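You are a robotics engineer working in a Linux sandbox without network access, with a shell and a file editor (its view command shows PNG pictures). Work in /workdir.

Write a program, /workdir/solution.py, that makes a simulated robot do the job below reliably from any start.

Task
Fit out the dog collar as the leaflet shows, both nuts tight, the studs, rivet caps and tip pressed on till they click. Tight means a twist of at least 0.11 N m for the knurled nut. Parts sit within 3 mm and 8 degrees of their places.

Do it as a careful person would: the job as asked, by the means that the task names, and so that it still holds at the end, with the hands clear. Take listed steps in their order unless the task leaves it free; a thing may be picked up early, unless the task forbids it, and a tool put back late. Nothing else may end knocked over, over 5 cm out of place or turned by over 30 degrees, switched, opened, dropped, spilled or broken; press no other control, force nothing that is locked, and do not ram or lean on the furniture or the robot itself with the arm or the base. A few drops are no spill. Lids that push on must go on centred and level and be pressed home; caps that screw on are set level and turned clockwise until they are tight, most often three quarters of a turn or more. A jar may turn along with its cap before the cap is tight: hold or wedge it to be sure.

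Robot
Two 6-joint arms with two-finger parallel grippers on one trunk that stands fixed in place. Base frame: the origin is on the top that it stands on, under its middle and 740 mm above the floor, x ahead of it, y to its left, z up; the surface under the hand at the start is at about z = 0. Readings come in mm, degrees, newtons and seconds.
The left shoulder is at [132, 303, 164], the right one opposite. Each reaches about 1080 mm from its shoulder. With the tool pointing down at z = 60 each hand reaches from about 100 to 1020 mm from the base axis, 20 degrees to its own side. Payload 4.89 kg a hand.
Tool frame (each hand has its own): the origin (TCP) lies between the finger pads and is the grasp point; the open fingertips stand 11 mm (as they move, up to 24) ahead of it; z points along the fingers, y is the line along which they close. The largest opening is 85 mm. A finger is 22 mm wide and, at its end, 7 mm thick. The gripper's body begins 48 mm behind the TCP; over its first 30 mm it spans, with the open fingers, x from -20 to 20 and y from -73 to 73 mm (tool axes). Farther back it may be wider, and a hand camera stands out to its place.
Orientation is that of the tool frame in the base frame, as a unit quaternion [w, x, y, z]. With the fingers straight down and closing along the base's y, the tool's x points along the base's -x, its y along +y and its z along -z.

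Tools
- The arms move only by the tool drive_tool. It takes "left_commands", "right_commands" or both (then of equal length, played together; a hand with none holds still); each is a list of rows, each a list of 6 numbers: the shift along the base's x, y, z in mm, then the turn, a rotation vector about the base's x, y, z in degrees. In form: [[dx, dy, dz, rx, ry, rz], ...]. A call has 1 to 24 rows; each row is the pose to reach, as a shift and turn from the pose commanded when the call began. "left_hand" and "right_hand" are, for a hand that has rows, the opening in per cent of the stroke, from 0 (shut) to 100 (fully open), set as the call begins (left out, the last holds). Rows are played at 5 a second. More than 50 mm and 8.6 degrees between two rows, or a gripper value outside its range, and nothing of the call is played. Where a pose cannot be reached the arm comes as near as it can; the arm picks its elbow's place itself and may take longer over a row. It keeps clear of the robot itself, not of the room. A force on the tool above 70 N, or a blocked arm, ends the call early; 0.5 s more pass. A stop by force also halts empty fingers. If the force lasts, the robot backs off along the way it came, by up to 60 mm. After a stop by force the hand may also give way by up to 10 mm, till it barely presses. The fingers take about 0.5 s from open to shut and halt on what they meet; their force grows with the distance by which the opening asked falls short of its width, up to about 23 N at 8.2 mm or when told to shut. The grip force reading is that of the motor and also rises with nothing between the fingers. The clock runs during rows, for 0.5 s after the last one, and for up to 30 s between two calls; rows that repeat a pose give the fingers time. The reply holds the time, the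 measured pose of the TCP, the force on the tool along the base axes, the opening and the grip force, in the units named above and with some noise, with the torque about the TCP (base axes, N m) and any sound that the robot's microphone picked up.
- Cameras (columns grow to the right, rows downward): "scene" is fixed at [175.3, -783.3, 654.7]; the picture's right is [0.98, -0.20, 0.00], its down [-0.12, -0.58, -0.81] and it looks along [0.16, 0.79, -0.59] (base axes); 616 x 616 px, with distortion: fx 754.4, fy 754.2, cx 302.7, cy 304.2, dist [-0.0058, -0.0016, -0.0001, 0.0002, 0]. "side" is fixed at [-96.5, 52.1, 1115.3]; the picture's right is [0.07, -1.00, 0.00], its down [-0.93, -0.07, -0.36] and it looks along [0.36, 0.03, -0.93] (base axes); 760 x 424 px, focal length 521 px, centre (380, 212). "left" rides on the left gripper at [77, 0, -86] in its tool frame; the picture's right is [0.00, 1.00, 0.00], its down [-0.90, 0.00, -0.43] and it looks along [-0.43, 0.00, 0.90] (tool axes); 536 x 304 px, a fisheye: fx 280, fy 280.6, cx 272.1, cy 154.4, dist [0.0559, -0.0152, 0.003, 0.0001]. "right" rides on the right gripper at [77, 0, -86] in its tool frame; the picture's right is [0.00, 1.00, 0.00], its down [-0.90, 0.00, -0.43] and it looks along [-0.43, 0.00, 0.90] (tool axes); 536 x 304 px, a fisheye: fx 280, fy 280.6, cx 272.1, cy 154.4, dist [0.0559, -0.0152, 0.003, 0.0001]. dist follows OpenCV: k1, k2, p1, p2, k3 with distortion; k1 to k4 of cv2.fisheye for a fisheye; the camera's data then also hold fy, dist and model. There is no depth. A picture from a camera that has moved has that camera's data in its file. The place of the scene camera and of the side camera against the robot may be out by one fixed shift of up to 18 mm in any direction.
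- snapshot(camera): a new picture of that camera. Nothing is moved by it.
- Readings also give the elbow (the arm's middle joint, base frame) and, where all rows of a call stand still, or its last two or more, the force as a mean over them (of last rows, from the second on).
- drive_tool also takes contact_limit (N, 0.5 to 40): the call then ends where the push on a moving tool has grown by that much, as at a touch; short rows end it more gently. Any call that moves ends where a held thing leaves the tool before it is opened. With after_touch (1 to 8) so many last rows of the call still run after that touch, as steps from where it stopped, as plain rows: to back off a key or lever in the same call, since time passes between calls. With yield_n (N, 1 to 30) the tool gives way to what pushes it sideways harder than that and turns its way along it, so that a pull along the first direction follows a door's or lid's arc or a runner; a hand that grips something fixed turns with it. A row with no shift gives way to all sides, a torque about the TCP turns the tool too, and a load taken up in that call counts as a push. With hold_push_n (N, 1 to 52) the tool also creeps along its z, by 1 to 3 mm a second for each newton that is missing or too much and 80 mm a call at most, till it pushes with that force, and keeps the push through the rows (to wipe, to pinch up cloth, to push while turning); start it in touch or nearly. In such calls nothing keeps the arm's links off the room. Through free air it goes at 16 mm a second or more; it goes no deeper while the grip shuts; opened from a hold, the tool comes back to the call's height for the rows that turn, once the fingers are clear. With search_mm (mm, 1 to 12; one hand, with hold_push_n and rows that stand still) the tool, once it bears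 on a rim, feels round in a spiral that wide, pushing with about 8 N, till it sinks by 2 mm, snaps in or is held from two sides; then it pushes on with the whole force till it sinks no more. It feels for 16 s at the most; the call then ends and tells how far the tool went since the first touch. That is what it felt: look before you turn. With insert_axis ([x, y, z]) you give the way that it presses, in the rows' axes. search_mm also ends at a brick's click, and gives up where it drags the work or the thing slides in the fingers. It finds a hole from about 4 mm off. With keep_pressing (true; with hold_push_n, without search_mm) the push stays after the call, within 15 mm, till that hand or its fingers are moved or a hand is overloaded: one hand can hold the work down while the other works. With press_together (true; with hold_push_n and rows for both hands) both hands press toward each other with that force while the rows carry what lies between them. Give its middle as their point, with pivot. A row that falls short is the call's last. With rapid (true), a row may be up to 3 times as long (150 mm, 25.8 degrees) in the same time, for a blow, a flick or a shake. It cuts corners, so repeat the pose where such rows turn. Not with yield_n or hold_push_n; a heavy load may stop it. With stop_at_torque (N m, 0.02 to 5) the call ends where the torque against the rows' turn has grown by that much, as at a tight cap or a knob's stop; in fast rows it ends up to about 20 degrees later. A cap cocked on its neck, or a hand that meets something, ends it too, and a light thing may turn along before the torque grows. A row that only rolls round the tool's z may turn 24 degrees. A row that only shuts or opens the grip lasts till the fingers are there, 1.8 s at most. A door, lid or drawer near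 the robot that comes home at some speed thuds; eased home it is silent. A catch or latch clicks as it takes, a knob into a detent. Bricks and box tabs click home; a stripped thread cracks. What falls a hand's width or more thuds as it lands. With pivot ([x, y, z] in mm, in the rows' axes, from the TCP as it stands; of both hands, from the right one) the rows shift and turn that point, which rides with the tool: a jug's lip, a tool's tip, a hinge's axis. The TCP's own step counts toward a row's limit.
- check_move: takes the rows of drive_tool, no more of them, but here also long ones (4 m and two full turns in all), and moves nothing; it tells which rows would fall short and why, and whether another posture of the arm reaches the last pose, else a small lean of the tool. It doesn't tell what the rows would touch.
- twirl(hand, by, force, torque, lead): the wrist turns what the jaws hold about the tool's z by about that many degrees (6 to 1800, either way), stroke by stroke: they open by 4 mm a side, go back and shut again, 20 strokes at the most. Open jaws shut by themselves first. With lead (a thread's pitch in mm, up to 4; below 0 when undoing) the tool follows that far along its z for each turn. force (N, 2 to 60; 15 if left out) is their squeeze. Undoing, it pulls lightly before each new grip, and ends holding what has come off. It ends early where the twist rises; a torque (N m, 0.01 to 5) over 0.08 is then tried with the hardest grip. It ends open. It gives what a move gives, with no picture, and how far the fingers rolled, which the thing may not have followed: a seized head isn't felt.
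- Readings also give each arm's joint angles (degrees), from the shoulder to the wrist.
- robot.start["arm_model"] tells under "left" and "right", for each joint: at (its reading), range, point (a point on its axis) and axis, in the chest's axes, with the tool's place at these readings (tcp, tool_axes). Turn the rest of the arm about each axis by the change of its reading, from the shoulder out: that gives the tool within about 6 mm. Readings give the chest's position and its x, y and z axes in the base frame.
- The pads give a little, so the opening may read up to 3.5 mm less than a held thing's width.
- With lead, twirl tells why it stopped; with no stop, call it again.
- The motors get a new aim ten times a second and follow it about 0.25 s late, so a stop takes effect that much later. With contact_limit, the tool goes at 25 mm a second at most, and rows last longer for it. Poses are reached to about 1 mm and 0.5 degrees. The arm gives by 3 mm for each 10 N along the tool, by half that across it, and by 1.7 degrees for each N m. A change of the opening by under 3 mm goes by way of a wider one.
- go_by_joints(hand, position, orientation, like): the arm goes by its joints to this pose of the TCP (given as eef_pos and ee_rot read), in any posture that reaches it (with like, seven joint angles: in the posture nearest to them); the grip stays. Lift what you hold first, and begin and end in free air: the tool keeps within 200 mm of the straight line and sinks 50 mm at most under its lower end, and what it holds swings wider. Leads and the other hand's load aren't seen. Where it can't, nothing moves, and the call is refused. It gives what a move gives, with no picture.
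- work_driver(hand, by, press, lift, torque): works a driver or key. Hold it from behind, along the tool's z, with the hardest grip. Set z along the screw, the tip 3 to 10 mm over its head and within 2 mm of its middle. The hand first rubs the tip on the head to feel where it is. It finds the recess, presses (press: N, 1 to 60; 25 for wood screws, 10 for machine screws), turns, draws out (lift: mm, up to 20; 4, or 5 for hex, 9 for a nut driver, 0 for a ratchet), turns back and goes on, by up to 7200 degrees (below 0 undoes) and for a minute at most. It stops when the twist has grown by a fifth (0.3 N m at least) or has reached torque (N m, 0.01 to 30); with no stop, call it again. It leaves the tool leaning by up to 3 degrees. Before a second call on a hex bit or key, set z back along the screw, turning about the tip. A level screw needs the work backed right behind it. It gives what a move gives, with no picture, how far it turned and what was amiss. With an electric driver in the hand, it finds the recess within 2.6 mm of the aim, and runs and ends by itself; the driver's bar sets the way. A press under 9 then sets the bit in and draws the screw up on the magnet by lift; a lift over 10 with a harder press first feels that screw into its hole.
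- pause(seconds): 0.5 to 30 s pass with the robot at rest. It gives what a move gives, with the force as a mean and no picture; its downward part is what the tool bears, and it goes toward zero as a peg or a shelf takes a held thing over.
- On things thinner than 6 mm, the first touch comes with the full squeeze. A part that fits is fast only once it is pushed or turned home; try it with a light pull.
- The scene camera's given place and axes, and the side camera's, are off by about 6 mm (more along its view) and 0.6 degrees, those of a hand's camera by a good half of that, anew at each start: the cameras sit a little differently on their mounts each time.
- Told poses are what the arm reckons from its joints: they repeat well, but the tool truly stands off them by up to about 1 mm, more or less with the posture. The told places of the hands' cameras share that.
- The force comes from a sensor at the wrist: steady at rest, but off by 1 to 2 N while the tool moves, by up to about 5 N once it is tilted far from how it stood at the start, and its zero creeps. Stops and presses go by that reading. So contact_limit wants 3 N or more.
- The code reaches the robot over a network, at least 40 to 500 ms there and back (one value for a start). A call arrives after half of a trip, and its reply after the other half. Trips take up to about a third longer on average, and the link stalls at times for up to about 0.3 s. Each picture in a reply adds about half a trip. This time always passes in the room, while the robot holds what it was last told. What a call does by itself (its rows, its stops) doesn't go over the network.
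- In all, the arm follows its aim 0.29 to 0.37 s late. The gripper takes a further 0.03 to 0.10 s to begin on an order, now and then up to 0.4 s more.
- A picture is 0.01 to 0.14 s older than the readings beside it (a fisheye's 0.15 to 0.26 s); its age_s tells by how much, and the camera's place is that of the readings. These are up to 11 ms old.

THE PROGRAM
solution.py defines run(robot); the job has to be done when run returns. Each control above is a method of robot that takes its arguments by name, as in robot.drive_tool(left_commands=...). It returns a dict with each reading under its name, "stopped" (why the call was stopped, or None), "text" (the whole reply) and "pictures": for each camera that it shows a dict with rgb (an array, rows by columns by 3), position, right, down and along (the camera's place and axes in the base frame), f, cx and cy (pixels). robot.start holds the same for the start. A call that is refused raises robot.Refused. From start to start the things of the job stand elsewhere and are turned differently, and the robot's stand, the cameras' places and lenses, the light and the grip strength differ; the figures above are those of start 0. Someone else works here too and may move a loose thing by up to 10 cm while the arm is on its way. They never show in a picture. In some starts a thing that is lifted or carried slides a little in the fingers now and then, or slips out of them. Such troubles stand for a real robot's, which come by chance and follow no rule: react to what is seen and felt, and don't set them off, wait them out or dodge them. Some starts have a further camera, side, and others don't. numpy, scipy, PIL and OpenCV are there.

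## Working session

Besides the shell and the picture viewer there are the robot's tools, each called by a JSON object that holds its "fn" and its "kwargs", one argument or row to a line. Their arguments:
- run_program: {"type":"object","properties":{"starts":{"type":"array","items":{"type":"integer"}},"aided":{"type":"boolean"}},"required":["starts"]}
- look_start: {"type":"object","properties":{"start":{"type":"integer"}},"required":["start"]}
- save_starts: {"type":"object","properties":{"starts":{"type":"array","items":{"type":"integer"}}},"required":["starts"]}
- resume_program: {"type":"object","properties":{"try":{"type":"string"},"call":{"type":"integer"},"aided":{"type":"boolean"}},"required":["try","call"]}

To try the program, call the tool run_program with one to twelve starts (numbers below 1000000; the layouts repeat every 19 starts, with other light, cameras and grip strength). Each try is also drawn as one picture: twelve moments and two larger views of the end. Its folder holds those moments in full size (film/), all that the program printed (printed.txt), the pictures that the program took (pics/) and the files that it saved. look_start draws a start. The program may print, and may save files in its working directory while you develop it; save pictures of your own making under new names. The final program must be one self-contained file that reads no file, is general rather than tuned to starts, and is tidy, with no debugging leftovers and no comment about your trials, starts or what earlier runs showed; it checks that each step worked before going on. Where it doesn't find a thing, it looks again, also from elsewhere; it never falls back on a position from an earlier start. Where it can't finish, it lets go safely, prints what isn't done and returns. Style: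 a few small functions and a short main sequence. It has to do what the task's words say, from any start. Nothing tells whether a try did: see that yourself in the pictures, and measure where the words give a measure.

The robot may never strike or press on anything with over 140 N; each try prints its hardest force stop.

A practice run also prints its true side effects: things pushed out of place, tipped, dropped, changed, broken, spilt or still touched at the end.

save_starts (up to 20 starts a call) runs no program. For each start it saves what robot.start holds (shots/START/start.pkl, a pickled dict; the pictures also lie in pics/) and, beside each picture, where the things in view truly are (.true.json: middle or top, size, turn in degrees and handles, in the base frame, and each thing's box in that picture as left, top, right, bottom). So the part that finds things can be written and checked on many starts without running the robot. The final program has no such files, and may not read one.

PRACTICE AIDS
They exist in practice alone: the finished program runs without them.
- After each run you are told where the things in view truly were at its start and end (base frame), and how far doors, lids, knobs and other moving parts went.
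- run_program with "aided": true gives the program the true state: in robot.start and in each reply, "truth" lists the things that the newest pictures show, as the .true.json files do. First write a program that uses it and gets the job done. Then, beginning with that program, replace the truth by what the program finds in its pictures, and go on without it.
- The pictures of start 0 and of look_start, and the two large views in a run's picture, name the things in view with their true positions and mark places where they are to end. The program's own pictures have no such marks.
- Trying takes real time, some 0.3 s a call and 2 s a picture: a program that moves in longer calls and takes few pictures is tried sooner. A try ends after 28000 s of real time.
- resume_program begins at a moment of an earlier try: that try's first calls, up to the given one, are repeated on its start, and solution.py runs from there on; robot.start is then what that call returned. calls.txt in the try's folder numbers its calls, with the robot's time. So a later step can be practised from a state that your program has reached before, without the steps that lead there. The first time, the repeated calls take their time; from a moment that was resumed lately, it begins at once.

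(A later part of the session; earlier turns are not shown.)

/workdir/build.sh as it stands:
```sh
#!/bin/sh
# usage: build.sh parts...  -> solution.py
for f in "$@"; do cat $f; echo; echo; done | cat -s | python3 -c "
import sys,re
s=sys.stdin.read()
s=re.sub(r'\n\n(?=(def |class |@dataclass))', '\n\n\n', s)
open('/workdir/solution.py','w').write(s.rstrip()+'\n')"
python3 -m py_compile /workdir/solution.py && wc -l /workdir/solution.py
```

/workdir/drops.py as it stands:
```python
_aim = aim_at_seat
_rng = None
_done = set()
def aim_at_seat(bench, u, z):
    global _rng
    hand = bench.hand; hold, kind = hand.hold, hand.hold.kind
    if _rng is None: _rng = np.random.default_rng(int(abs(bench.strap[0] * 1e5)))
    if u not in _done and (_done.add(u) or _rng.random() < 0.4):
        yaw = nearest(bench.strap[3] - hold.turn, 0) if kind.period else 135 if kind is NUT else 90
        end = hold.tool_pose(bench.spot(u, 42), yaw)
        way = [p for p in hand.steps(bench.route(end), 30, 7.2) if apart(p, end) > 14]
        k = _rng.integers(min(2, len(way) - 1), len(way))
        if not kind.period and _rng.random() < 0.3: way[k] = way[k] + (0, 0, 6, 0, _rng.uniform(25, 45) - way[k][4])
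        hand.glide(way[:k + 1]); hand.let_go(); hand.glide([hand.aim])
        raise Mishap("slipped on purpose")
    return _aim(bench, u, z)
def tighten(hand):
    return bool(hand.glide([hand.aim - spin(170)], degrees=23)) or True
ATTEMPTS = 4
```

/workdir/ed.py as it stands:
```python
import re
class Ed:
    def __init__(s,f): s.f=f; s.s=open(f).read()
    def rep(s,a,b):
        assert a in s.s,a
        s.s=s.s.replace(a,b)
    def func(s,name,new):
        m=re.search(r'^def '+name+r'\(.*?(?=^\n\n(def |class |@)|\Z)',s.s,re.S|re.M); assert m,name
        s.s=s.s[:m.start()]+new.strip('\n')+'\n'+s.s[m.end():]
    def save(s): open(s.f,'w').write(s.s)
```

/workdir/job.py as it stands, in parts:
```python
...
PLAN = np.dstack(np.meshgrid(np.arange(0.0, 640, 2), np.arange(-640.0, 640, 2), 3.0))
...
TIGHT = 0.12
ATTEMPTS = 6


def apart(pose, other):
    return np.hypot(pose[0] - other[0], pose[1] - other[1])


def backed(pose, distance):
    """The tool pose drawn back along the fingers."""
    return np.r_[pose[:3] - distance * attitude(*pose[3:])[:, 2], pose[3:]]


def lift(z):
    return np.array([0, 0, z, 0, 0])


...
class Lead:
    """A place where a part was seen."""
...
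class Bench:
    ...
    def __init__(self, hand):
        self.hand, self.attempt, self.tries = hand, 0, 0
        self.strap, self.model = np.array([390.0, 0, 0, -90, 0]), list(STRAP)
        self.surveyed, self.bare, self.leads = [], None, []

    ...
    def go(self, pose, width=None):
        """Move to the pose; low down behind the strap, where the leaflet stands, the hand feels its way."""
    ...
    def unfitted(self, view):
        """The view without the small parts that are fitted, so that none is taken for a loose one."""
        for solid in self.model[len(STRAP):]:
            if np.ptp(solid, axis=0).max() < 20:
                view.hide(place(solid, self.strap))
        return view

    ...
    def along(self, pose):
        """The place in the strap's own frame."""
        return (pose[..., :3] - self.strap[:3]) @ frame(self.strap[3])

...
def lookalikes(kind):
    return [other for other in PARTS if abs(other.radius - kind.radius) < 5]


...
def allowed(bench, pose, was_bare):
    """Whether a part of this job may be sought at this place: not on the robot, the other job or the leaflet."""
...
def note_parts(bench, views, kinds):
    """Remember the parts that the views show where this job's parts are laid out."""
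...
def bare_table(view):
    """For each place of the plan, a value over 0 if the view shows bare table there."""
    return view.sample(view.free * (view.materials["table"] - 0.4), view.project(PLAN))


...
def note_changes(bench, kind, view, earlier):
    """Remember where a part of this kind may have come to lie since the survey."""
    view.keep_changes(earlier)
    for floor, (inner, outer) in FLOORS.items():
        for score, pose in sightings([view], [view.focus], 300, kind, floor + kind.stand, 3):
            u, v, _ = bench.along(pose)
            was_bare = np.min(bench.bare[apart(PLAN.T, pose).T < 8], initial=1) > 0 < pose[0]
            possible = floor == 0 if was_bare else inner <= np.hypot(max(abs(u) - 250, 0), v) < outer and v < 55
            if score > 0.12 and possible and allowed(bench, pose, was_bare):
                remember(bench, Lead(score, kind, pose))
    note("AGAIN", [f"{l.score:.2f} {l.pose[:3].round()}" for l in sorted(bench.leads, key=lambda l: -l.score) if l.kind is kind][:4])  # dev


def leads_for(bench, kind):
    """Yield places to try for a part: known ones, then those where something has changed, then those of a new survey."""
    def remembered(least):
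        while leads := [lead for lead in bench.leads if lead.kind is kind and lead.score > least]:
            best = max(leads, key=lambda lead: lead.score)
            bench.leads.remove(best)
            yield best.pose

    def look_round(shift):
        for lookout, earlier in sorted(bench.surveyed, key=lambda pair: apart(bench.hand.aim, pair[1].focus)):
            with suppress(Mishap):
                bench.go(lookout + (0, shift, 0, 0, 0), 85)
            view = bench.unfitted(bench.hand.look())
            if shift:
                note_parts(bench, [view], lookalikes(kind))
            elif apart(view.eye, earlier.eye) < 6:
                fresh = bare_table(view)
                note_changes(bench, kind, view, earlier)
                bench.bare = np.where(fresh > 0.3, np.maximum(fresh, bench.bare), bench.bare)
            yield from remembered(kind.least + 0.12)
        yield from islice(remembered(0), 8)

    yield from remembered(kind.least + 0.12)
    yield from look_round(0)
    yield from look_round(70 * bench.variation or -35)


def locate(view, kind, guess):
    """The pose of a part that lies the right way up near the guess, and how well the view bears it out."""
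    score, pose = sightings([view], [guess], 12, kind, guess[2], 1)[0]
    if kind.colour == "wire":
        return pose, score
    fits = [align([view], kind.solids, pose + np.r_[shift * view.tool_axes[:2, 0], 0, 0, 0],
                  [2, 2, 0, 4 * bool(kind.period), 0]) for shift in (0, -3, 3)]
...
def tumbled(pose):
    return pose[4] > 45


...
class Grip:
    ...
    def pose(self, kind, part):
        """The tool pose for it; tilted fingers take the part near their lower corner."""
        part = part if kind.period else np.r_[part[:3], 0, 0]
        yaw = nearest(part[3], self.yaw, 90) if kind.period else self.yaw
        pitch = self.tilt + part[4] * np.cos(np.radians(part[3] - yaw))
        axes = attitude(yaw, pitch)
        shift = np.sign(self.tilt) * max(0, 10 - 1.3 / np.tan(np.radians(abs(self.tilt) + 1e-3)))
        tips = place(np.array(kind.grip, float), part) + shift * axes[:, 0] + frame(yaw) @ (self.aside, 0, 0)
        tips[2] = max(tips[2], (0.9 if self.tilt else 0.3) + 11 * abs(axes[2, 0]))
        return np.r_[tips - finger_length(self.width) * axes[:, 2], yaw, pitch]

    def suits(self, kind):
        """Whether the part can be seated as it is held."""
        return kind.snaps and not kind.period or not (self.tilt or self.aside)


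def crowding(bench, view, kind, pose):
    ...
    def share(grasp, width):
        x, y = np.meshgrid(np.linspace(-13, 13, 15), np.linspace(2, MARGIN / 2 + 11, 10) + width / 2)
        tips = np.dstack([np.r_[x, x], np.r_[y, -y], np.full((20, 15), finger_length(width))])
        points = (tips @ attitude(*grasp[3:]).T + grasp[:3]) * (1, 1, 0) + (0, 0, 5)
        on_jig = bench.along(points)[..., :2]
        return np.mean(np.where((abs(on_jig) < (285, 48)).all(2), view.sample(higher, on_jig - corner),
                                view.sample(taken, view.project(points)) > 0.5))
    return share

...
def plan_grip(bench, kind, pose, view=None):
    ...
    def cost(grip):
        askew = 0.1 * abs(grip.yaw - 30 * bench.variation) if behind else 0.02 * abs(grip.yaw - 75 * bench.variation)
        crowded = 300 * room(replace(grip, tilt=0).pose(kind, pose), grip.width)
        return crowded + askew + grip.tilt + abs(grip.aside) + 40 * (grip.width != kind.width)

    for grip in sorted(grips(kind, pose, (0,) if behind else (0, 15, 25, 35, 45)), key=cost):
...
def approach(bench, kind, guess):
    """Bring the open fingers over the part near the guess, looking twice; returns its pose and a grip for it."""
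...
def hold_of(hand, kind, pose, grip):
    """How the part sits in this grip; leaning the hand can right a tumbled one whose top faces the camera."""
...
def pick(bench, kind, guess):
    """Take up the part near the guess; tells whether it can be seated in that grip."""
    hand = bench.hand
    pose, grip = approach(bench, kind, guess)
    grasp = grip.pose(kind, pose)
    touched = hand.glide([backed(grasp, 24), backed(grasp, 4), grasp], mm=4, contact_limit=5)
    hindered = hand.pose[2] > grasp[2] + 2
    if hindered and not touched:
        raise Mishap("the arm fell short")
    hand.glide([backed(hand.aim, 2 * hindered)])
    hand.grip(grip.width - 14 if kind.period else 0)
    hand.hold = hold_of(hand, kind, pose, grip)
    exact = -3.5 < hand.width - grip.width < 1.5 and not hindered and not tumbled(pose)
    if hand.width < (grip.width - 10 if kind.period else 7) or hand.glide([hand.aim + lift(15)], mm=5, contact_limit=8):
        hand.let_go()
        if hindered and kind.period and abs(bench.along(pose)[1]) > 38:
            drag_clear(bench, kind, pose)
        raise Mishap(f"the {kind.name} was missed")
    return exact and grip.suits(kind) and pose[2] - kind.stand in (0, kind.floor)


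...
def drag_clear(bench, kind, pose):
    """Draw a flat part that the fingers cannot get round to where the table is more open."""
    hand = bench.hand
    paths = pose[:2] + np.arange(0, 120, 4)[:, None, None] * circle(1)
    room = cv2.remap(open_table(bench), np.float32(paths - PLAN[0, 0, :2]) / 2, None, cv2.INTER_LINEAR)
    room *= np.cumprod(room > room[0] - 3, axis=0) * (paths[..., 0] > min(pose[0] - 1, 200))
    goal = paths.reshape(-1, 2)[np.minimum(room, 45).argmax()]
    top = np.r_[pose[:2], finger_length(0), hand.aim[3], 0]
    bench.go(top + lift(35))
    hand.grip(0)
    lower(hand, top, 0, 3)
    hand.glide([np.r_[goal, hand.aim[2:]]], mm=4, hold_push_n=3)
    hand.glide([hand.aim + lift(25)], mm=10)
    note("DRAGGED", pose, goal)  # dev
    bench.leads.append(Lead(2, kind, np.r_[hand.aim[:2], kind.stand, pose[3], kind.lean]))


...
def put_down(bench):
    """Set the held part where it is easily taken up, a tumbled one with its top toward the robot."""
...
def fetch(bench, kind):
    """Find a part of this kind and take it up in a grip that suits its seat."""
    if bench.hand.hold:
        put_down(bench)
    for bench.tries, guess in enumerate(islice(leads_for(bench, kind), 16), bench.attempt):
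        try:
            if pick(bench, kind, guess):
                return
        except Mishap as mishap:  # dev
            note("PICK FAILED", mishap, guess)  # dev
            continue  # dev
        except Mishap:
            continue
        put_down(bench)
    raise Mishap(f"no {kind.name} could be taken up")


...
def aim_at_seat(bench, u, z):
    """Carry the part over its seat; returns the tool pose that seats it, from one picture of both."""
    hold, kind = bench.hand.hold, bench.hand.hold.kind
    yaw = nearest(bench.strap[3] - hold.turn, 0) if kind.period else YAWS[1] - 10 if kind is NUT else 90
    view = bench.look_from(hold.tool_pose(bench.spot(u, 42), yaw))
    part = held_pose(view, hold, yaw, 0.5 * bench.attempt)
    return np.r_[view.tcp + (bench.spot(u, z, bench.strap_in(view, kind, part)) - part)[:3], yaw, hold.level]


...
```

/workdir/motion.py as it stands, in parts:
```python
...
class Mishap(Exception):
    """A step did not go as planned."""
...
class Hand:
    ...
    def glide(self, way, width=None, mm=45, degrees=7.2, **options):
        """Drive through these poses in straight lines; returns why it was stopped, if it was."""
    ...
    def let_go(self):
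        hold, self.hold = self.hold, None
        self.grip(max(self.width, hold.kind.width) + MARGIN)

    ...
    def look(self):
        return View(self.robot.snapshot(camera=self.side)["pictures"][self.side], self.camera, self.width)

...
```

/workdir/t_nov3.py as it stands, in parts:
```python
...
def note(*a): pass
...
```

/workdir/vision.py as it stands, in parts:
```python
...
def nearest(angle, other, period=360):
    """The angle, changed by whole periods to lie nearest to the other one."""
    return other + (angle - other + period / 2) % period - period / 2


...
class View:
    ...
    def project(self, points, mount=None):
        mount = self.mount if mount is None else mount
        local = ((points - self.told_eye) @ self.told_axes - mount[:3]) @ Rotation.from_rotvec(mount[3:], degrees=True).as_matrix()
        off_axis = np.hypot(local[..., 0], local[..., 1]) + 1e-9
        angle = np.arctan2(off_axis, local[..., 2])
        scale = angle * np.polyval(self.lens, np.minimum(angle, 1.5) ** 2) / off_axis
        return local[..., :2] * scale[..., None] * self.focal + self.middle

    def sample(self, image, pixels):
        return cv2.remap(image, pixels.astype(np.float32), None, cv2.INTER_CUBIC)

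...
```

View /workdir/v/a.png

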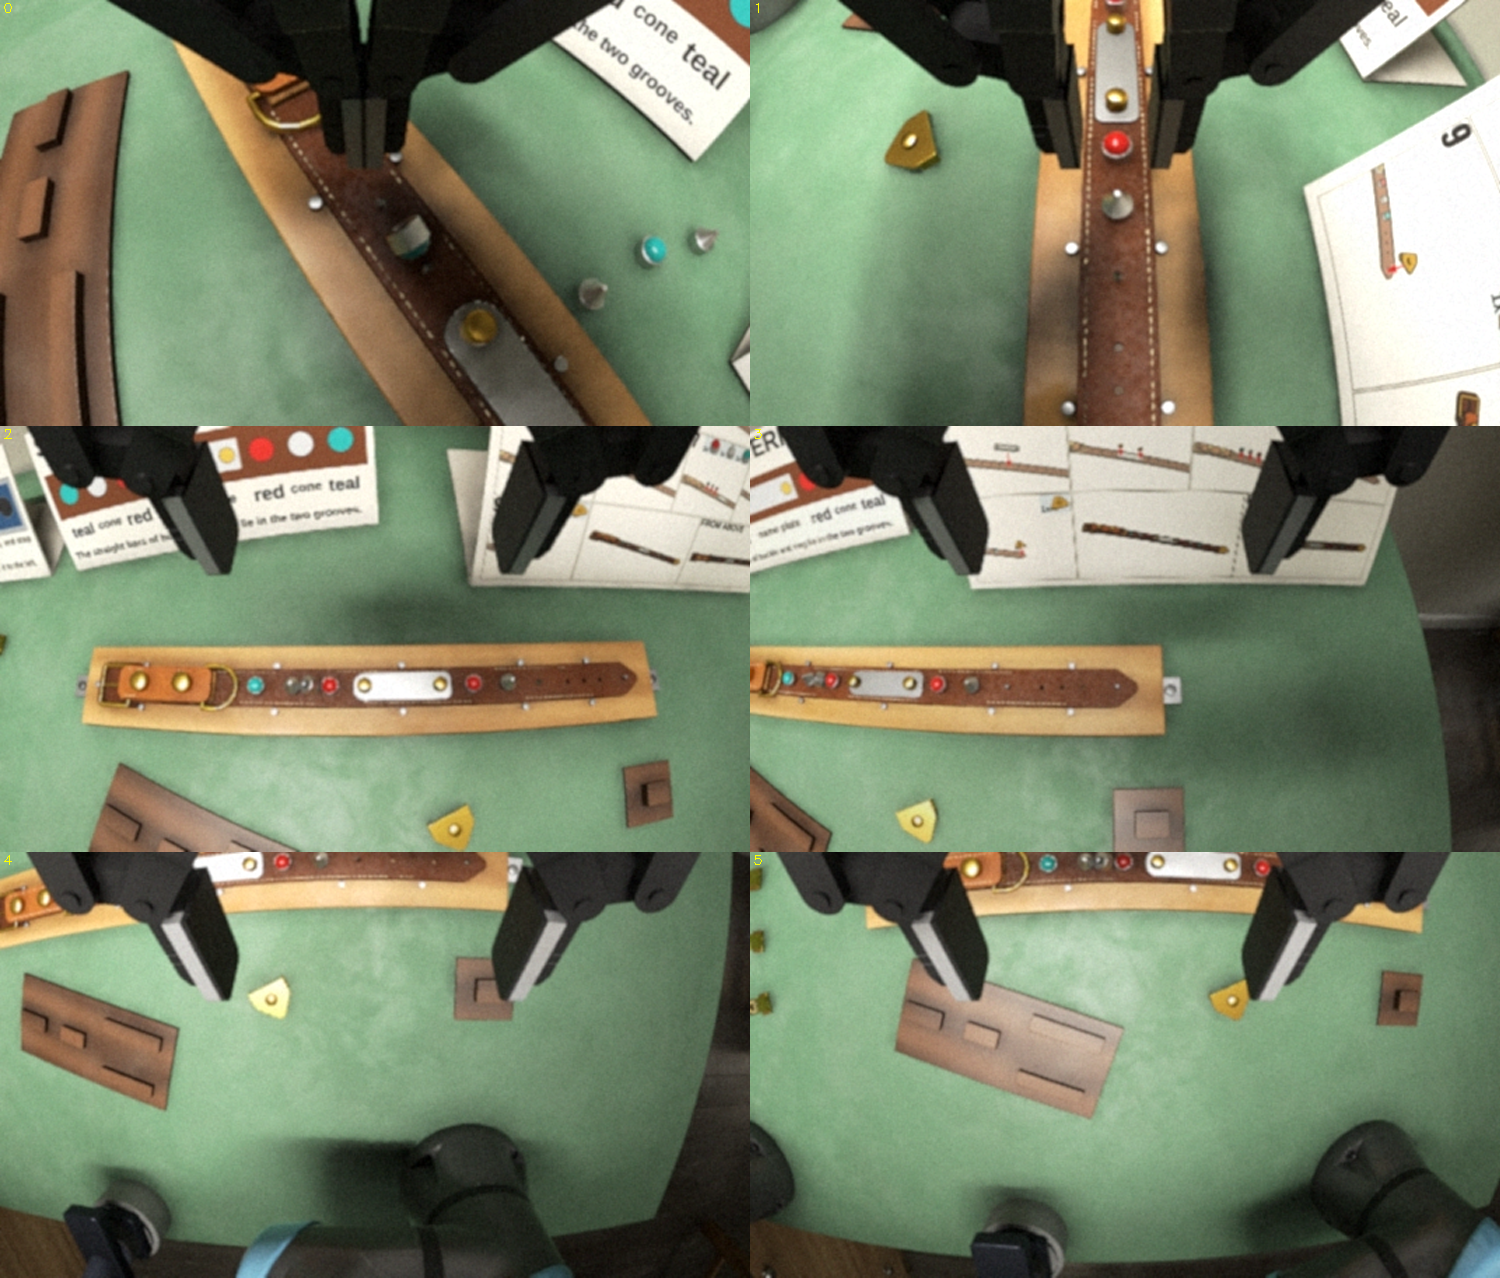

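```bash
cd /workdir && cp job.py job_v5.py && cp vision.py vision_v5.py && cat > /tmp/e2.py <<'EOF'
from ed import Ed
e = Ed('job.py')
e.rep('ATTEMPTS = 6\n', 'ATTEMPTS = 10\nSURE = 3.0\n')
e.rep('Lead(2, ', 'Lead(SURE, ')
e.rep('''        self.surveyed, self.bare, self.leads = [], None, []''', '''        self.surveyed, self.bare, self.leads, self.missed = [], None, [], []''')
e.rep('''            was_bare = np.min(bench.bare[apart(PLAN.T, pose).T < 8], initial=1) > 0 < pose[0]
            possible = floor == 0 if was_bare else inner <= np.hypot(max(abs(u) - 250, 0), v) < outer and v < 55
            if score > 0.12 and possible and allowed(bench, pose, was_bare):
''', '''            bare = bench.bare[apart(PLAN.T, pose).T < 8] > 0
            was_bare = bare.all() and pose[0] > 0
            possible = was_bare or inner <= np.hypot(max(abs(u) - 250, 0), v) < outer and v < 55
            if score > 0.12 and possible and (not was_bare if floor else bare.any()) and allowed(bench, pose, was_bare):
''')
e.func('leads_for', '''
def leads_for(bench, kind):
    """Yield places to try for a part. One that is lost is sought near its last place, among the changes, then anew."""
    def remembered(least, last=None):
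        def worth(lead):
            return lead.score * (1 if last is None or apart(lead.pose, last) < 120 else 0.4)

        while leads := [lead for lead in bench.leads if lead.kind is kind and worth(lead) > least]:
            best = max(leads, key=worth)
            bench.leads = [lead for lead in bench.leads if lead is not best]
            yield best.pose

    def look_round(shift, last):
        for lookout, earlier in sorted(bench.surveyed, key=lambda pair: apart(last, pair[1].focus)):
            with suppress(Mishap):
                bench.go(lookout + (0, shift, 0, 0, 0), 85)
            view = bench.unfitted(bench.hand.look())
            if shift:
                note_parts(bench, [view], lookalikes(kind))
            elif apart(view.eye, earlier.eye) < 6:
                fresh = bare_table(view)
                note_changes(bench, kind, view, earlier)
                bench.bare = np.where(fresh > 0.3, np.maximum(fresh, bench.bare), bench.bare)
            yield from remembered(kind.least + 0.08, None if shift else last)
        yield from islice(remembered(0, last), 8)

    if not bench.attempt:
        yield from islice(remembered(kind.least), 1)
    yield from remembered(1)
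    last_place = bench.hand.aim
    yield from look_round(0, last_place)
    yield from look_round(70 * bench.variation or -35, last_place)
''')
e.rep('''        tips[2] = max(tips[2], (0.9 if self.tilt else 0.3) + 11 * abs(axes[2, 0]))
''', '''        floor = 0 if part[2] == kind.floor + kind.stand else part[2] - kind.stand
        tips[2] = max(tips[2], floor + (0.9 if self.tilt else 0.3) + 11 * abs(axes[2, 0]))
''')
e.rep('''        return np.mean(np.where((abs(on_jig) < (285, 48)).all(2), view.sample(higher, on_jig - corner),
                                view.sample(taken, view.project(points)) > 0.5))
''', '''        return np.average(np.where((abs(on_jig) < (285, 48)).all(2), view.sample(higher, on_jig - corner),
                                   view.sample(taken, view.project(points)) > 0.5), weights=np.minimum(14 - abs(tips[..., 0]), 5))
''')
e.rep('''        crowded = 300 * room(replace(grip, tilt=0).pose(kind, pose), grip.width)
        return crowded + askew + grip.tilt + abs(grip.aside) + 40 * (grip.width != kind.width)
''', '''        upright = replace(grip, tilt=0).pose(kind, pose)
        misses = sum(apart(old, upright) < 6 and abs(nearest(old[3] - grip.yaw, 0, 180)) < 10 for old in bench.missed)
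        return 300 * room(upright, grip.width) + 50 * misses + askew + grip.tilt + abs(grip.aside) + 40 * (grip.width != kind.width)
''')
e.func('pick', '''
def pick(bench, kind, pose, grip):
    """Take up the part under the hand; tells whether it can be seated in that grip."""
    hand, grasp = bench.hand, grip.pose(kind, pose)
    touched = hand.glide([backed(grasp, 24), backed(grasp, 4), grasp], mm=4, contact_limit=5)
    hindered = hand.pose[2] > grasp[2] + 2
    if touched or not hindered:
        hand.grip(grip.width - 14 if kind.period else 0)
        hand.hold = hold_of(hand, kind, pose, grip)
        exact = -3.5 < hand.width - grip.width < 1.5 and not hindered and not tumbled(pose)
        if hand.width > (grip.width - 10 if kind.period else 7) and not hand.glide([hand.aim + lift(15)], mm=5, contact_limit=8):
            bench.leads = [lead for lead in bench.leads if apart(lead.pose, pose) > kind.radius + 5]
            return exact and grip.suits(kind) and pose[2] - kind.stand in (0, kind.floor)
        hand.let_go()
    if touched and kind.period and abs(bench.along(pose)[1]) > 38:
        pose = drag_clear(bench, kind, pose)
    again = any(apart(old, pose) < 15 for old in bench.missed)
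    bench.missed.append(grasp)
    bench.leads.append(Lead(0.25 if again else SURE, kind, np.r_[pose[:4], kind.lean]))
    raise Mishap(f"the {kind.name} was missed")
''')
e.rep('''    """Draw a flat part that the fingers cannot get round to where the table is more open."""''',
      '''    """Draw a flat part that the fingers cannot get round to where the table is more open; returns its new pose."""''')
e.rep('''    bench.leads.append(Lead(SURE, kind, np.r_[hand.aim[:2], kind.stand, pose[3], kind.lean]))
''', '''    return np.r_[hand.aim[:2], kind.stand, pose[3:]]
''')
e.rep('''        try:
            if pick(bench, kind, guess):
                return
        except Mishap as mishap:  # dev
            note("PICK FAILED", mishap, guess)  # dev
            continue  # dev
        except Mishap:
            continue
        put_down(bench)
''', '''        try:
            pose, grip = approach(bench, kind, guess)
        except Mishap as mishap:  # dev
            note("PICK FAILED", mishap, guess)  # dev
            continue  # dev
        except Mishap:
            continue
        if pick(bench, kind, pose, grip):
            return
        put_down(bench)
''')
e.rep('0.5 * bench.attempt)', '0.3 * bench.attempt)')
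e.save()
EOF
python3 /tmp/e2.py && awk '/===== rivet cap 62/,/===== teal/' runs/026_start185/log.txt | grep -v "^  #" | cut -c1-170 | head -30; awk '/===== rivet cap -2/,/===== teal/' runs/026_start186/log.txt | grep -v "^  #" | cut -c1-170 | head -40
```

```text
===== rivet cap 62
PLAN [129.06, -196.1, 27.12, 0.0, 15.0] w12 a0 t15 cost 15.0
LOCATE rivet cap 0.67 [129.33, -196.64, 0.0, 0.0, 0.0] TRUE rivet cap [128.0, -196.0, 5.0] yaw 100.0 tilt 0 [0.0, 10.0]
PLAN [130.62, -196.64, 27.12, 0.0, 15.0] w12 a0 t15 cost 15.0
LOCATE rivet cap 0.16 [125.89, -196.11, 0.0, 0.0, 0.0] TRUE none
PICK FAILED no rivet cap is there [127.77, -196.1, 0.0, 0.0, 0.0]
AGAIN ['0.69 [ 175. -257.    0.]', '0.17 [175. 102.   0.]', '0.15 [95. 10. 13.]', '0.14 [90. 13.  5.]']
PLAN [175.1, -256.2, 27.12, 75.0, 15.0] w12 a0 t15 cost 15.0
LOCATE rivet cap 0.71 [174.74, -256.25, 0.0, 0.0, 0.0] TRUE rivet cap [175.0, -257.0, 5.0] yaw 72.0 tilt 0 [0.0, 10.0]
PLAN [174.74, -254.96, 27.12, 90.0, 15.0] w12 a0 t15 cost 15.3
LOCATE rivet cap 0.69 [176.69, -256.48, 0.0, 160.43, 90.0] TRUE rivet cap [175.0, -257.0, 5.0] yaw 72.0 tilt 0 [0.0, 10.0]
PLAN [177.77, -255.85, 26.99, 30.0, 15.0] w20 a0 t15 cost 60.9
ROOM 51.97 [194.0, -174.0, 0.0, 130.43, 0.0]
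PLAN [194.0, -174.0, 26.2, 75.0, 0.0] w12 a0 t0 cost 0.0
LOWERED 3 [0.56, -0.04, -0.3, -0.34, 0.23] True
PLAN [194.0, -174.0, 26.2, -75.0, 0.0] w12 a0 t0 cost 0.0
LOCATE rivet cap 0.58 [192.96, -175.97, 0.0, 0.0, 0.0] TRUE rivet cap [194.0, -175.0, 5.0] yaw 91.0 tilt 0 [0.0, 10.0]
PLAN [192.96, -175.97, 26.2, -75.0, 0.0] w12 a0 t0 cost 0.0
LOCATE rivet cap 0.84 [192.95, -175.18, 0.0, 0.0, 0.0] TRUE rivet cap [194.0, -175.0, 5.0] yaw 91.0 tilt 0 [0.0, 10.0]
HELD rivet cap fit 0.93 [-0.25, 0.27, -0.0] 0.0 [0.93, 0.39, 0.29, 0.48] [344.68, -62.18, 42.19, 90.0, 0.0] TRUE rivet cap [345.0, -62.0, 47.0] yaw -104.0 tilt 0 [42.0, 5
STRAP 0.69 [0.1, 0.52, 0.09, -0.06, 0.03]
LOWERED 4 [-0.05, 0.23, 1.44, -0.16, 0.24] False
LOWERED 11 [0.15, 0.03, 0.34, -0.16, 0.24] True
STRAP 0.76 [0.02, 0.47, 0.36, -0.05, 0.02]
SEATED rivet cap True 0.78 [-0.31, 0.3, 0.05] [344.35, -61.69, 20.34, -90.05, 0.0] TRUE rivet cap [345.0, -62.0, 25.0] yaw -104.0 tilt 0 [20.0, 30.0]
===== teal stud -95
===== rivet cap -2
PLAN [196.7, 62.57, 26.2, 0.0, 0.0] w12 a0 t0 cost 0.0
LOCATE rivet cap 0.49 [196.28, 63.7, 0.0, 0.0, 0.0] TRUE rivet cap [196.0, 62.0, 5.0] yaw -123.0 tilt 0 [0.0, 10.0]
PLAN [196.28, 63.7, 26.2, 0.0, 0.0] w12 a0 t0 cost 0.0
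LOCATE rivet cap 0.23 [192.19, 52.18, 0.0, 0.0, 0.0] TRUE none
PICK FAILED no rivet cap is there [196.7, 62.57, 0.0, 0.0, 0.0]
PLAN [135.86, -146.3, 26.2, 75.0, 0.0] w12 a0 t0 cost 0.0
LOCATE rivet cap 0.55 [134.93, -147.51, 0.0, 0.0, 0.0] TRUE rivet cap [136.0, -147.0, 5.0] yaw 140.0 tilt 0 [0.0, 10.0]
PLAN [134.93, -147.51, 26.2, 75.0, 0.0] w12 a0 t0 cost 0.0
LOCATE rivet cap 0.75 [135.43, -147.44, 0.0, 0.0, 0.0] TRUE rivet cap [136.0, -147.0, 5.0] yaw 140.0 tilt 0 [0.0, 10.0]
HELD rivet cap fit 0.75 [-0.35, 0.09, -0.0] 0.0 [0.75, 0.51, 0.48, 0.56] [394.21, -147.6, 41.72, 90.0, 0.0] TRUE rivet cap [395.0, -148.0, 47.0] yaw 156.0 tilt 1 [42.0, 5
STRAP 0.66 [-0.18, -0.01, -0.09, -0.04, 0.02]
LOWERED 4 [0.06, -0.17, 1.19, 0.16, 0.24] False
LOWERED 11 [0.16, -0.27, -0.11, 0.16, 0.24] True
STRAP 0.77 [-0.19, 0.39, -0.77, 0.08, -0.03]
SEATED rivet cap True 0.66 [-0.2, 0.12, -0.08] [394.37, -147.49, 19.23, -89.96, 0.0] TRUE rivet cap [395.0, -148.0, 25.0] yaw 156.0 tilt 0 [20.0, 30.0]
===== rivet cap 62
AGAIN ['0.14 [306. -92.  13.]', '0.14 [306. -91.   5.]', '0.13 [374.  -8.  13.]', '0.13 [373. -12.  19.]']
AGAIN ['0.58 [192. -27.   0.]', '0.18 [ 222. -272.    0.]', '0.14 [306. -92.  13.]', '0.14 [306. -34.   5.]']
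PLAN [192.48, -27.45, 26.2, 0.0, 0.0] w12 a0 t0 cost 0.0
LOCATE rivet cap 0.56 [192.82, -27.54, 0.0, 0.0, 0.0] TRUE rivet cap [192.0, -28.0, 5.0] yaw 174.0 tilt 0 [0.0, 10.0]
PLAN [192.82, -27.54, 26.2, 0.0, 0.0] w12 a0 t0 cost 0.0
LOCATE rivet cap 0.67 [191.64, -27.13, 0.0, 0.0, 0.0] TRUE rivet cap [192.0, -28.0, 5.0] yaw 174.0 tilt 0 [0.0, 10.0]
HELD rivet cap fit 0.81 [-0.32, 0.2, -0.0] 0.0 [0.81, 0.49, 0.34, 0.61] [394.02, -211.29, 41.63, 90.0, 0.0] TRUE rivet cap [394.0, -211.0, 47.0] yaw -96.0 tilt 0 [42.0, 5
STRAP 0.72 [-0.12, -0.27, 0.29, 0.03, 0.01]
LOWERED 4 [-0.04, 0.06, 0.83, 0.0, 0.24] False
LOWERED 11 [0.16, 0.16, -0.37, 0.16, 0.24] True
STRAP 0.77 [-0.2, -0.17, -0.19, 0.09, 0.03]
SEATED rivet cap True 0.75 [-0.22, -0.1, -0.09] [394.41, -212.07, 19.78, -89.95, 0.0] TRUE rivet cap [395.0, -212.0, 25.0] yaw -97.0 tilt 0 [20.0, 30.0]
===== teal stud -95
```

```bash
cd /workdir && sed -i 's/^ATTEMPTS = 4/ATTEMPTS = 8/' drops.py && ./build.sh vision.py motion.py job.py drops.py debug.py && python3 -m pyflakes solution.py 2>/dev/null | head
```

```text
1196 /workdir/solution.py
```

{"fn": "run_program", "kwargs": {
  "starts": [190,191,192,193,194,195,196,197],
  "aided": true
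}}

```text
start 190: the program ran to its end; ended at 1442 s after 863 calls; force stops 0; side effects: none; picture: runs/027_start190/film.png
truly, at the start (base frame, mm): buckle middle [201.0, 323.0, 16.0], turned -85.0 degrees; lead ring middle [206.0, 259.0, 16.0], turned -85.0 degrees; cover tab middle [241.0, 184.0, 16.0], turned -85.0 degrees; name plate middle [186.0, 179.0, 15.0], turned -85.0 degrees; knurled nut middle [276.0, 66.0, 5.0], turned 92.0 degrees; rivet cap middle [260.0, 30.0, 5.0], turned 140.0 degrees; knurled nut middle [432.0, 84.0, 5.0], turned 30.0 degrees; rivet cap middle [53.0, 77.0, 5.0], turned -59.0 degrees; stone stud middle [200.0, -2.0, 7.0], turned 117.0 degrees; cone stud middle [407.0, 168.0, 9.0], turned -3.0 degrees; stone stud middle [221.0, -41.0, 7.0], turned 162.0 degrees; stone stud middle [461.0, 14.0, 7.0], turned 129.0 degrees; cone stud middle [418.0, 0.0, 9.0], turned 152.0 degrees; stone stud middle [161.0, -303.0, 7.0], turned -46.0 degrees; strap tip middle [248.0, -104.0, 5.0], turned -149.0 degrees; pattern card middle [544.0, 620.0, 76.0], turned -90.0 degrees
truly, at the end (base frame, mm): buckle middle [347.0, 288.0, 20.0], turned 89.0 degrees; lead ring middle [347.0, 178.0, 20.0], turned -91.0 degrees; cover tab middle [346.0, 233.0, 25.0], turned 90.0 degrees; name plate middle [346.0, 20.0, 19.0], turned 90.0 degrees; knurled nut middle [346.0, 254.0, 37.0], turned -19.0 degrees; rivet cap middle [345.0, -13.0, 25.0], turned -130.0 degrees; knurled nut middle [346.0, 210.0, 37.0], turned 138.0 degrees; rivet cap middle [346.0, 51.0, 25.0], turned -50.0 degrees; stone stud middle [200.0, -2.0, 7.0], turned 117.0 degrees; cone stud middle [346.0, 112.0, 26.0], turned -58.0 degrees; stone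 stud middle [345.0, -42.0, 24.0], turned 93.0 degrees; stone stud middle [346.0, 80.0, 24.0], turned -141.0 degrees; cone stud middle [346.0, 1.0, 29.0], turned 160.0 degrees; stone stud middle [346.0, 144.0, 24.0], turned -1.0 degrees; strap tip middle [248.0, -104.0, 5.0], turned -149.0 degrees; collar strap middle [346.0, 47.0, 22.0], turned -90.0 degrees
Stopped: the cone stud was missed. Not fitted: cone stud, teal stud, strap tip
real 1269 from 03:50:51

start 191: the program ran to its end; ended at 1052 s after 524 calls; force stops 0; side effects: none; picture: runs/027_start191/film.png
truly, at the start (base frame, mm): buckle middle [178.0, 252.0, 16.0], turned -83.0 degrees; lead ring middle [185.0, 188.0, 16.0], turned -83.0 degrees; cover tab middle [222.0, 114.0, 16.0], turned -83.0 degrees; name plate middle [167.0, 107.0, 15.0], turned -83.0 degrees; knurled nut middle [409.0, 20.0, 5.0], turned -71.0 degrees; rivet cap middle [467.0, 152.0, 5.0], turned 19.0 degrees; knurled nut middle [280.0, 38.0, 5.0], turned -177.0 degrees; rivet cap middle [434.0, 192.0, 5.0], turned 159.0 degrees; stone stud middle [277.0, -6.0, 7.0], turned 71.0 degrees; cone stud middle [183.0, -62.0, 9.0], turned 38.0 degrees; stone stud middle [227.0, -139.0, 7.0], turned -173.0 degrees; stone stud middle [467.0, 19.0, 7.0], turned 36.0 degrees; cone stud middle [152.0, -292.0, 9.0], turned -23.0 degrees; stone stud middle [397.0, -81.0, 7.0], turned 162.0 degrees; strap tip middle [262.0, -320.0, 5.0], turned 1.0 degrees; leaflet middle [533.0, -274.0, 133.0], turned -89.0 degrees
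truly, at the end (base frame, mm): buckle middle [345.0, 290.0, 20.0], turned 90.0 degrees; lead ring middle [345.0, 179.0, 20.0], turned -90.0 degrees; cover tab middle [344.0, 233.0, 25.0], turned 90.0 degrees; name plate middle [345.0, 21.0, 19.0], turned 90.0 degrees; knurled nut middle [345.0, 255.0, 37.0], turned -107.0 degrees; rivet cap middle [345.0, 52.0, 25.0], turned -56.0 degrees; knurled nut middle [345.0, 211.0, 37.0], turned 148.0 degrees; rivet cap middle [345.0, -12.0, 25.0], turned -111.0 degrees; stone stud middle [345.0, 145.0, 24.0], turned 161.0 degrees; cone stud middle [345.0, -73.0, 26.0], turned 128.0 degrees; stone stud middle [345.0, -41.0, 24.0], turned -23.0 degrees; stone stud middle [345.0, 81.0, 24.0], turned 125.0 degrees; cone stud middle [345.0, 113.0, 26.0], turned 22.0 degrees; stone stud middle [345.0, -105.0, 24.0], turned 106.0 degrees; strap tip middle [346.0, -203.0, 18.0], turned -90.0 degrees; collar strap middle [345.0, 48.0, 22.0], turned -90.0 degrees
real 988 from 03:51:20

start 192: the program ran to its end; ended at 1372 s after 923 calls; force stops 0; side effects: none; picture: runs/027_start192/film.png
truly, at the start (base frame, mm): buckle middle [280.0, 205.0, 16.0], turned -105.0 degrees; lead ring middle [263.0, 143.0, 16.0], turned -105.0 degrees; cover tab middle [269.0, 61.0, 16.0], turned -105.0 degrees; name plate middle [215.0, 75.0, 15.0], turned -105.0 degrees; knurled nut middle [516.0, 44.0, 5.0], turned 174.0 degrees; rivet cap middle [495.0, -77.0, 5.0], turned 171.0 degrees; knurled nut middle [311.0, -66.0, 5.0], turned 137.0 degrees; rivet cap middle [317.0, -139.0, 5.0], turned -93.0 degrees; stone stud middle [497.0, -10.0, 7.0], turned 116.0 degrees; cone stud middle [255.0, -124.0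, 9.0], turned 169.0 degrees; stone stud middle [296.0, -430.0, 7.0], turned -58.0 degrees; stone stud middle [220.0, -31.0, 7.0], turned 95.0 degrees; cone stud middle [253.0, -55.0, 9.0], turned -44.0 degrees; stone stud middle [171.0, -360.0, 7.0], turned 15.0 degrees; strap tip middle [323.0, -37.0, 5.0], turned -149.0 degrees; leaflet middle [567.0, -381.0, 133.0], turned -89.0 degrees
truly, at the end (base frame, mm): buckle middle [395.0, 189.0, 20.0], turned 90.0 degrees; lead ring middle [396.0, 78.0, 20.0], turned -91.0 degrees; cover tab middle [396.0, 132.0, 25.0], turned 90.0 degrees; name plate middle [395.0, -80.0, 19.0], turned 90.0 degrees; knurled nut middle [395.0, 154.0, 37.0], turned 138.0 degrees; rivet cap middle [395.0, -113.0, 25.0], turned -115.0 degrees; knurled nut middle [395.0, 110.0, 37.0], turned 42.0 degrees; rivet cap middle [395.0, -49.0, 25.0], turned -76.0 degrees; stone stud middle [395.0, 44.0, 24.0], turned 175.0 degrees; cone stud middle [395.0, -174.0, 26.0], turned -102.0 degrees; stone stud middle [395.0, -142.0, 24.0], turned 32.0 degrees; stone stud middle [395.0, -20.0, 24.0], turned -2.0 degrees; cone stud middle [395.0, 12.0, 26.0], turned 46.0 degrees; stone stud middle [395.0, -206.0, 24.0], turned -82.0 degrees; strap tip middle [328.0, -281.0, 5.0], turned -88.0 degrees; collar strap middle [395.0, -53.0, 22.0], turned -90.0 degrees
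Stopped: the strap tip was missed. Not fitted: strap tip
real 1200 from 03:50:37

start 193: the program ran to its end; ended at 4093 s after 2747 calls; force stops 0; side effects: none; picture: runs/027_start193/film.png
truly, at the start (base frame, mm): buckle middle [275.0, 302.0, 16.0], turned -90.0 degrees; lead ring middle [275.0, 238.0, 16.0], turned -90.0 degrees; cover tab middle [303.0, 160.0, 16.0], turned -90.0 degrees; name plate middle [247.0, 160.0, 15.0], turned -90.0 degrees; knurled nut middle [472.0, 63.0, 5.0], turned -121.0 degrees; rivet cap middle [112.0, -34.0, 5.0], turned -141.0 degrees; knurled nut middle [310.0, 52.0, 5.0], turned -92.0 degrees; rivet cap middle [169.0, 354.0, 5.0], turned -133.0 degrees; stone stud middle [273.0, -139.0, 7.0], turned 95.0 degrees; cone stud middle [340.0, -336.0, 9.0], turned 19.0 degrees; stone stud middle [487.0, -2.0, 7.0], turned -14.0 degrees; stone stud middle [449.0, -25.0, 7.0], turned -78.0 degrees; cone stud middle [184.0, 64.0, 9.0], turned -71.0 degrees; stone stud middle [219.0, 74.0, 7.0], turned -28.0 degrees; strap tip middle [174.0, -238.0, 5.0], turned 64.0 degrees; pattern card middle [600.0, 194.0, 76.0], turned -94.0 degrees
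truly, at the end (base frame, mm): buckle middle [396.0, 289.0, 20.0], turned 90.0 degrees; lead ring middle [396.0, 178.0, 20.0], turned -90.0 degrees; cover tab middle [396.0, 233.0, 25.0], turned 90.0 degrees; name plate middle [395.0, 20.0, 19.0], turned 90.0 degrees; knurled nut middle [396.0, 255.0, 37.0], turned -156.0 degrees; rivet cap middle [395.0, 52.0, 25.0], turned -97.0 degrees; knurled nut middle [395.0, 211.0, 37.0], turned -141.0 degrees; rivet cap middle [395.0, -12.0, 25.0], turned -163.0 degrees; stone stud middle [395.0, 145.0, 24.0], turned -175.0 degrees; cone stud middle [395.0, -73.0, 26.0], turned -145.0 degrees; stone stud middle [395.0, -41.0, 24.0], turned 108.0 degrees; stone stud middle [395.0, 81.0, 24.0], turned 13.0 degrees; cone stud middle [395.0, 113.0, 26.0], turned -106.0 degrees; stone stud middle [395.0, -105.0, 24.0], turned 8.0 degrees; strap tip middle [394.0, -204.0, 19.0], turned -90.0 degrees; collar strap middle [395.0, 48.0, 22.0], turned -90.0 degrees
real 3023 from 03:50:50

start 194: the program ran to its end; ended at 935 s after 454 calls; force stops 0; side effects: none; picture: runs/027_start194/film.png
truly, at the start (base frame, mm): buckle middle [260.0, 152.0, 16.0], turned -89.0 degrees; lead ring middle [261.0, 88.0, 16.0], turned -89.0 degrees; cover tab middle [291.0, 11.0, 16.0], turned -89.0 degrees; name plate middle [235.0, 10.0, 15.0], turned -89.0 degrees; knurled nut middle [440.0, 215.0, 5.0], turned -37.0 degrees; rivet cap middle [464.0, 14.0, 5.0], turned 30.0 degrees; knurled nut middle [482.0, 176.0, 5.0], turned -59.0 degrees; rivet cap middle [231.0, -286.0, 5.0], turned 69.0 degrees; stone stud middle [486.0, -177.0, 7.0], turned -104.0 degrees; cone stud middle [137.0, -148.0, 9.0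], turned 71.0 degrees; stone stud middle [195.0, -432.0, 7.0], turned -45.0 degrees; stone stud middle [232.0, -216.0, 7.0], turned 66.0 degrees; cone stud middle [140.0, -202.0, 9.0], turned 3.0 degrees; stone stud middle [226.0, -173.0, 7.0], turned -115.0 degrees; strap tip middle [279.0, -134.0, 5.0], turned 96.0 degrees; pattern card middle [594.0, 420.0, 76.0], turned -90.0 degrees
truly, at the end (base frame, mm): buckle middle [396.0, 90.0, 20.0], turned 89.0 degrees; lead ring middle [329.0, -85.0, 7.0], turned -136.0 degrees; cover tab middle [312.0, -64.0, 3.0], turned -87.0 degrees; name plate middle [244.0, 35.0, 12.0], turned -80.0 degrees; knurled nut middle [440.0, 215.0, 5.0], turned -37.0 degrees; rivet cap middle [464.0, 14.0, 5.0], turned 30.0 degrees; knurled nut middle [482.0, 176.0, 5.0], turned -59.0 degrees; rivet cap middle [231.0, -286.0, 5.0], turned 69.0 degrees; stone stud middle [486.0, -177.0, 7.0], turned -104.0 degrees; cone stud middle [137.0, -148.0, 9.0], turned 71.0 degrees; stone stud middle [195.0, -432.0, 7.0], turned -45.0 degrees; stone stud middle [232.0, -216.0, 7.0], turned 66.0 degrees; cone stud middle [140.0, -202.0, 9.0], turned 3.0 degrees; stone stud middle [226.0, -173.0, 7.0], turned -115.0 degrees; strap tip middle [279.0, -134.0, 5.0], turned 96.0 degrees; parts rest middle [275.0, 91.0, 7.0], turned -80.0 degrees
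Stopped: the lead ring was missed. Not fitted: lead ring, cover tab, knurled nut, knurled nut, name plate, rivet cap, rivet cap, teal stud, cone stud, red stud, red stud, cone stud, teal stud, strap tip
real 1016 from 03:51:11

start 195: the program ran to its end; ended at 1222 s after 576 calls; force stops 0; side effects: none; picture: runs/027_start195/film.png
truly, at the start (base frame, mm): buckle middle [186.0, 289.0, 16.0], turned -90.0 degrees; lead ring middle [187.0, 225.0, 16.0], turned -90.0 degrees; cover tab middle [215.0, 147.0, 16.0], turned -90.0 degrees; name plate middle [159.0, 147.0, 15.0], turned -90.0 degrees; knurled nut middle [105.0, 259.0, 5.0], turned -8.0 degrees; rivet cap middle [214.0, -50.0, 5.0], turned -87.0 degrees; knurled nut middle [164.0, -65.0, 5.0], turned -146.0 degrees; stone stud middle [99.0, 221.0, 7.0], turned 52.0 degrees; cone stud middle [35.0, 99.0, 9.0], turned 36.0 degrees; stone stud middle [385.0, 131.0, 7.0], turned -50.0 degrees; stone stud middle [108.0, 34.0, 7.0], turned 95.0 degrees; cone stud middle [361.0, 26.0, 9.0], turned -122.0 degrees; stone stud middle [59.0, 279.0, 7.0], turned -106.0 degrees; strap tip middle [76.0, -66.0, 5.0], turned -143.0 degrees; pattern card middle [494.0, 620.0, 76.0], turned -90.0 degrees; pattern card middle [506.0, 193.0, 76.0], turned -88.0 degrees
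truly, at the end (base frame, mm): buckle middle [295.0, 289.0, 20.0], turned 90.0 degrees; lead ring middle [230.0, 336.0, 18.0], turned 88.0 degrees; cover tab middle [215.0, 149.0, 16.0], turned -89.0 degrees; name plate middle [159.0, 148.0, 15.0], turned -89.0 degrees; knurled nut middle [105.0, 259.0, 5.0], turned -8.0 degrees; rivet cap middle [214.0, -50.0, 5.0], turned -87.0 degrees; knurled nut middle [164.0, -65.0, 5.0], turned -146.0 degrees; rivet cap middle [26.0, -94.0, 5.0], turned -34.0 degrees; stone stud middle [99.0, 221.0, 7.0], turned 52.0 degrees; cone stud middle [35.0, 99.0, 9.0], turned 36.0 degrees; stone stud middle [385.0, 131.0, 7.0], turned -50.0 degrees; stone stud middle [108.0, 34.0, 7.0], turned 95.0 degrees; cone stud middle [361.0, 26.0, 9.0], turned -122.0 degrees; stone stud middle [59.0, 279.0, 7.0], turned -106.0 degrees; strap tip middle [76.0, -66.0, 5.0], turned -143.0 degrees; collar strap middle [295.0, 48.0, 22.0], turned -90.0 degrees
Stopped: no lead ring could be taken up. Not fitted: lead ring, cover tab, knurled nut, knurled nut, name plate, rivet cap, rivet cap, teal stud, cone stud, red stud, red stud, cone stud, teal stud, strap tip
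real 1281 from 03:51:18

start 196: the program ran to its end; ended at 440 s after 216 calls; force stops 0; side effects: none; picture: runs/027_start196/film.png
truly, at the start (base frame, mm): buckle middle [257.0, 20.0, 16.0], turned -89.0 degrees; lead ring middle [258.0, -45.0, 16.0], turned -89.0 degrees; cover tab middle [287.0, -122.0, 16.0], turned -89.0 degrees; name plate middle [231.0, -123.0, 15.0], turned -89.0 degrees; knurled nut middle [460.0, 109.0, 5.0], turned -166.0 degrees; rivet cap middle [183.0, -415.0, 5.0], turned -176.0 degrees; knurled nut middle [370.0, 152.0, 5.0], turned 8.0 degrees; rivet cap middle [342.0, -71.0, 5.0], turned 4.0 degrees; stone stud middle [232.0, -275.0, 7.0], turned 63.0 degrees; cone stud middle [282.0, -330.0, 9.0], turned 172.0 degrees; stone stud middle [295.0, -602.0, 7.0], turned -37.0 degrees; stone stud middle [217.0, -344.0, 7.0], turned -23.0 degrees; cone stud middle [274.0, -214.0, 9.0], turned -66.0 degrees; stone stud middle [264.0, -456.0, 7.0], turned 148.0 degrees; strap tip middle [171.0, -514.0, 5.0], turned -41.0 degrees; pattern card middle [646.0, -139.0, 76.0], turned -93.0 degrees
truly, at the end (base frame, mm): buckle middle [342.0, 17.0, 10.0], turned 90.0 degrees; lead ring middle [258.0, -45.0, 16.0], turned -89.0 degrees; cover tab middle [287.0, -122.0, 16.0], turned -89.0 degrees; name plate middle [231.0, -123.0, 15.0], turned -89.0 degrees; knurled nut middle [460.0, 109.0, 5.0], turned -166.0 degrees; rivet cap middle [183.0, -415.0, 5.0], turned -176.0 degrees; knurled nut middle [370.0, 152.0, 5.0], turned 8.0 degrees; rivet cap middle [342.0, -71.0, 5.0], turned 4.0 degrees; stone stud middle [232.0, -275.0, 7.0], turned 63.0 degrees; cone stud middle [282.0, -330.0, 9.0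], turned 172.0 degrees; stone stud middle [295.0, -602.0, 7.0], turned -37.0 degrees; stone stud middle [217.0, -344.0, 7.0], turned -23.0 degrees; cone stud middle [274.0, -214.0, 9.0], turned -66.0 degrees; stone stud middle [264.0, -456.0, 7.0], turned 148.0 degrees; strap tip middle [171.0, -514.0, 5.0], turned -41.0 degrees; parts rest middle [258.0, -62.0, 7.0], turned -89.0 degrees
Stopped: the buckle was missed. Not fitted: buckle, lead ring, cover tab, knurled nut, knurled nut, name plate, rivet cap, rivet cap, teal stud, cone stud, red stud, red stud, cone stud, teal stud, strap tip
real 472 from 03:50:51

start 197: the program ran to its end; ended at 1064 s after 778 calls; force stops 0; side effects: none; picture: runs/027_start197/film.png
truly, at the start (base frame, mm): buckle middle [265.0, 78.0, 16.0], turned -110.0 degrees; lead ring middle [243.0, 18.0, 16.0], turned -110.0 degrees; cover tab middle [242.0, -64.0, 16.0], turned -110.0 degrees; name plate middle [190.0, -45.0, 15.0], turned -110.0 degrees; knurled nut middle [506.0, -18.0, 5.0], turned -65.0 degrees; rivet cap middle [484.0, 102.0, 5.0], turned -63.0 degrees; knurled nut middle [369.0, 181.0, 5.0], turned 67.0 degrees; rivet cap middle [191.0, -207.0, 5.0], turned 48.0 degrees; stone stud middle [481.0, -113.0, 7.0], turned 89.0 degrees; cone stud middle [531.0, -196.0, 9.0], turned 32.0 degrees; stone stud middle [296.0, -169.0, 7.0], turned 83.0 degrees; stone stud middle [188.0, -453.0, 7.0], turned -155.0 degrees; cone stud middle [451.0, -170.0, 9.0], turned -73.0 degrees; stone stud middle [495.0, -177.0, 7.0], turned 58.0 degrees; strap tip middle [270.0, -223.0, 5.0], turned -156.0 degrees; pattern card middle [617.0, 23.0, 76.0], turned -84.0 degrees
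truly, at the end (base frame, mm): buckle middle [396.0, 90.0, 20.0], turned 90.0 degrees; lead ring middle [393.0, -21.0, 20.0], turned -89.0 degrees; cover tab middle [395.0, 34.0, 25.0], turned 89.0 degrees; name plate middle [395.0, -180.0, 19.0], turned 90.0 degrees; knurled nut middle [395.0, 11.0, 37.0], turned 82.0 degrees; rivet cap middle [395.0, -148.0, 25.0], turned 26.0 degrees; knurled nut middle [395.0, 55.0, 37.0], turned 32.0 degrees; rivet cap middle [395.0, -212.0, 25.0], turned 137.0 degrees; stone stud middle [395.0, -305.0, 24.0], turned 169.0 degrees; cone stud middle [395.0, -273.0, 26.0], turned -65.0 degrees; stone stud middle [395.0, -119.0, 24.0], turned -92.0 degrees; stone stud middle [395.0, -241.0, 24.0], turned -65.0 degrees; cone stud middle [395.0, -87.0, 26.0], turned 17.0 degrees; stone stud middle [395.0, -55.0, 24.0], turned 148.0 degrees; strap tip middle [394.0, -403.0, 20.0], turned -90.0 degrees; parts rest middle [237.0, 2.0, 7.0], turned -110.0 degrees
real 1032 from 03:51:18
```

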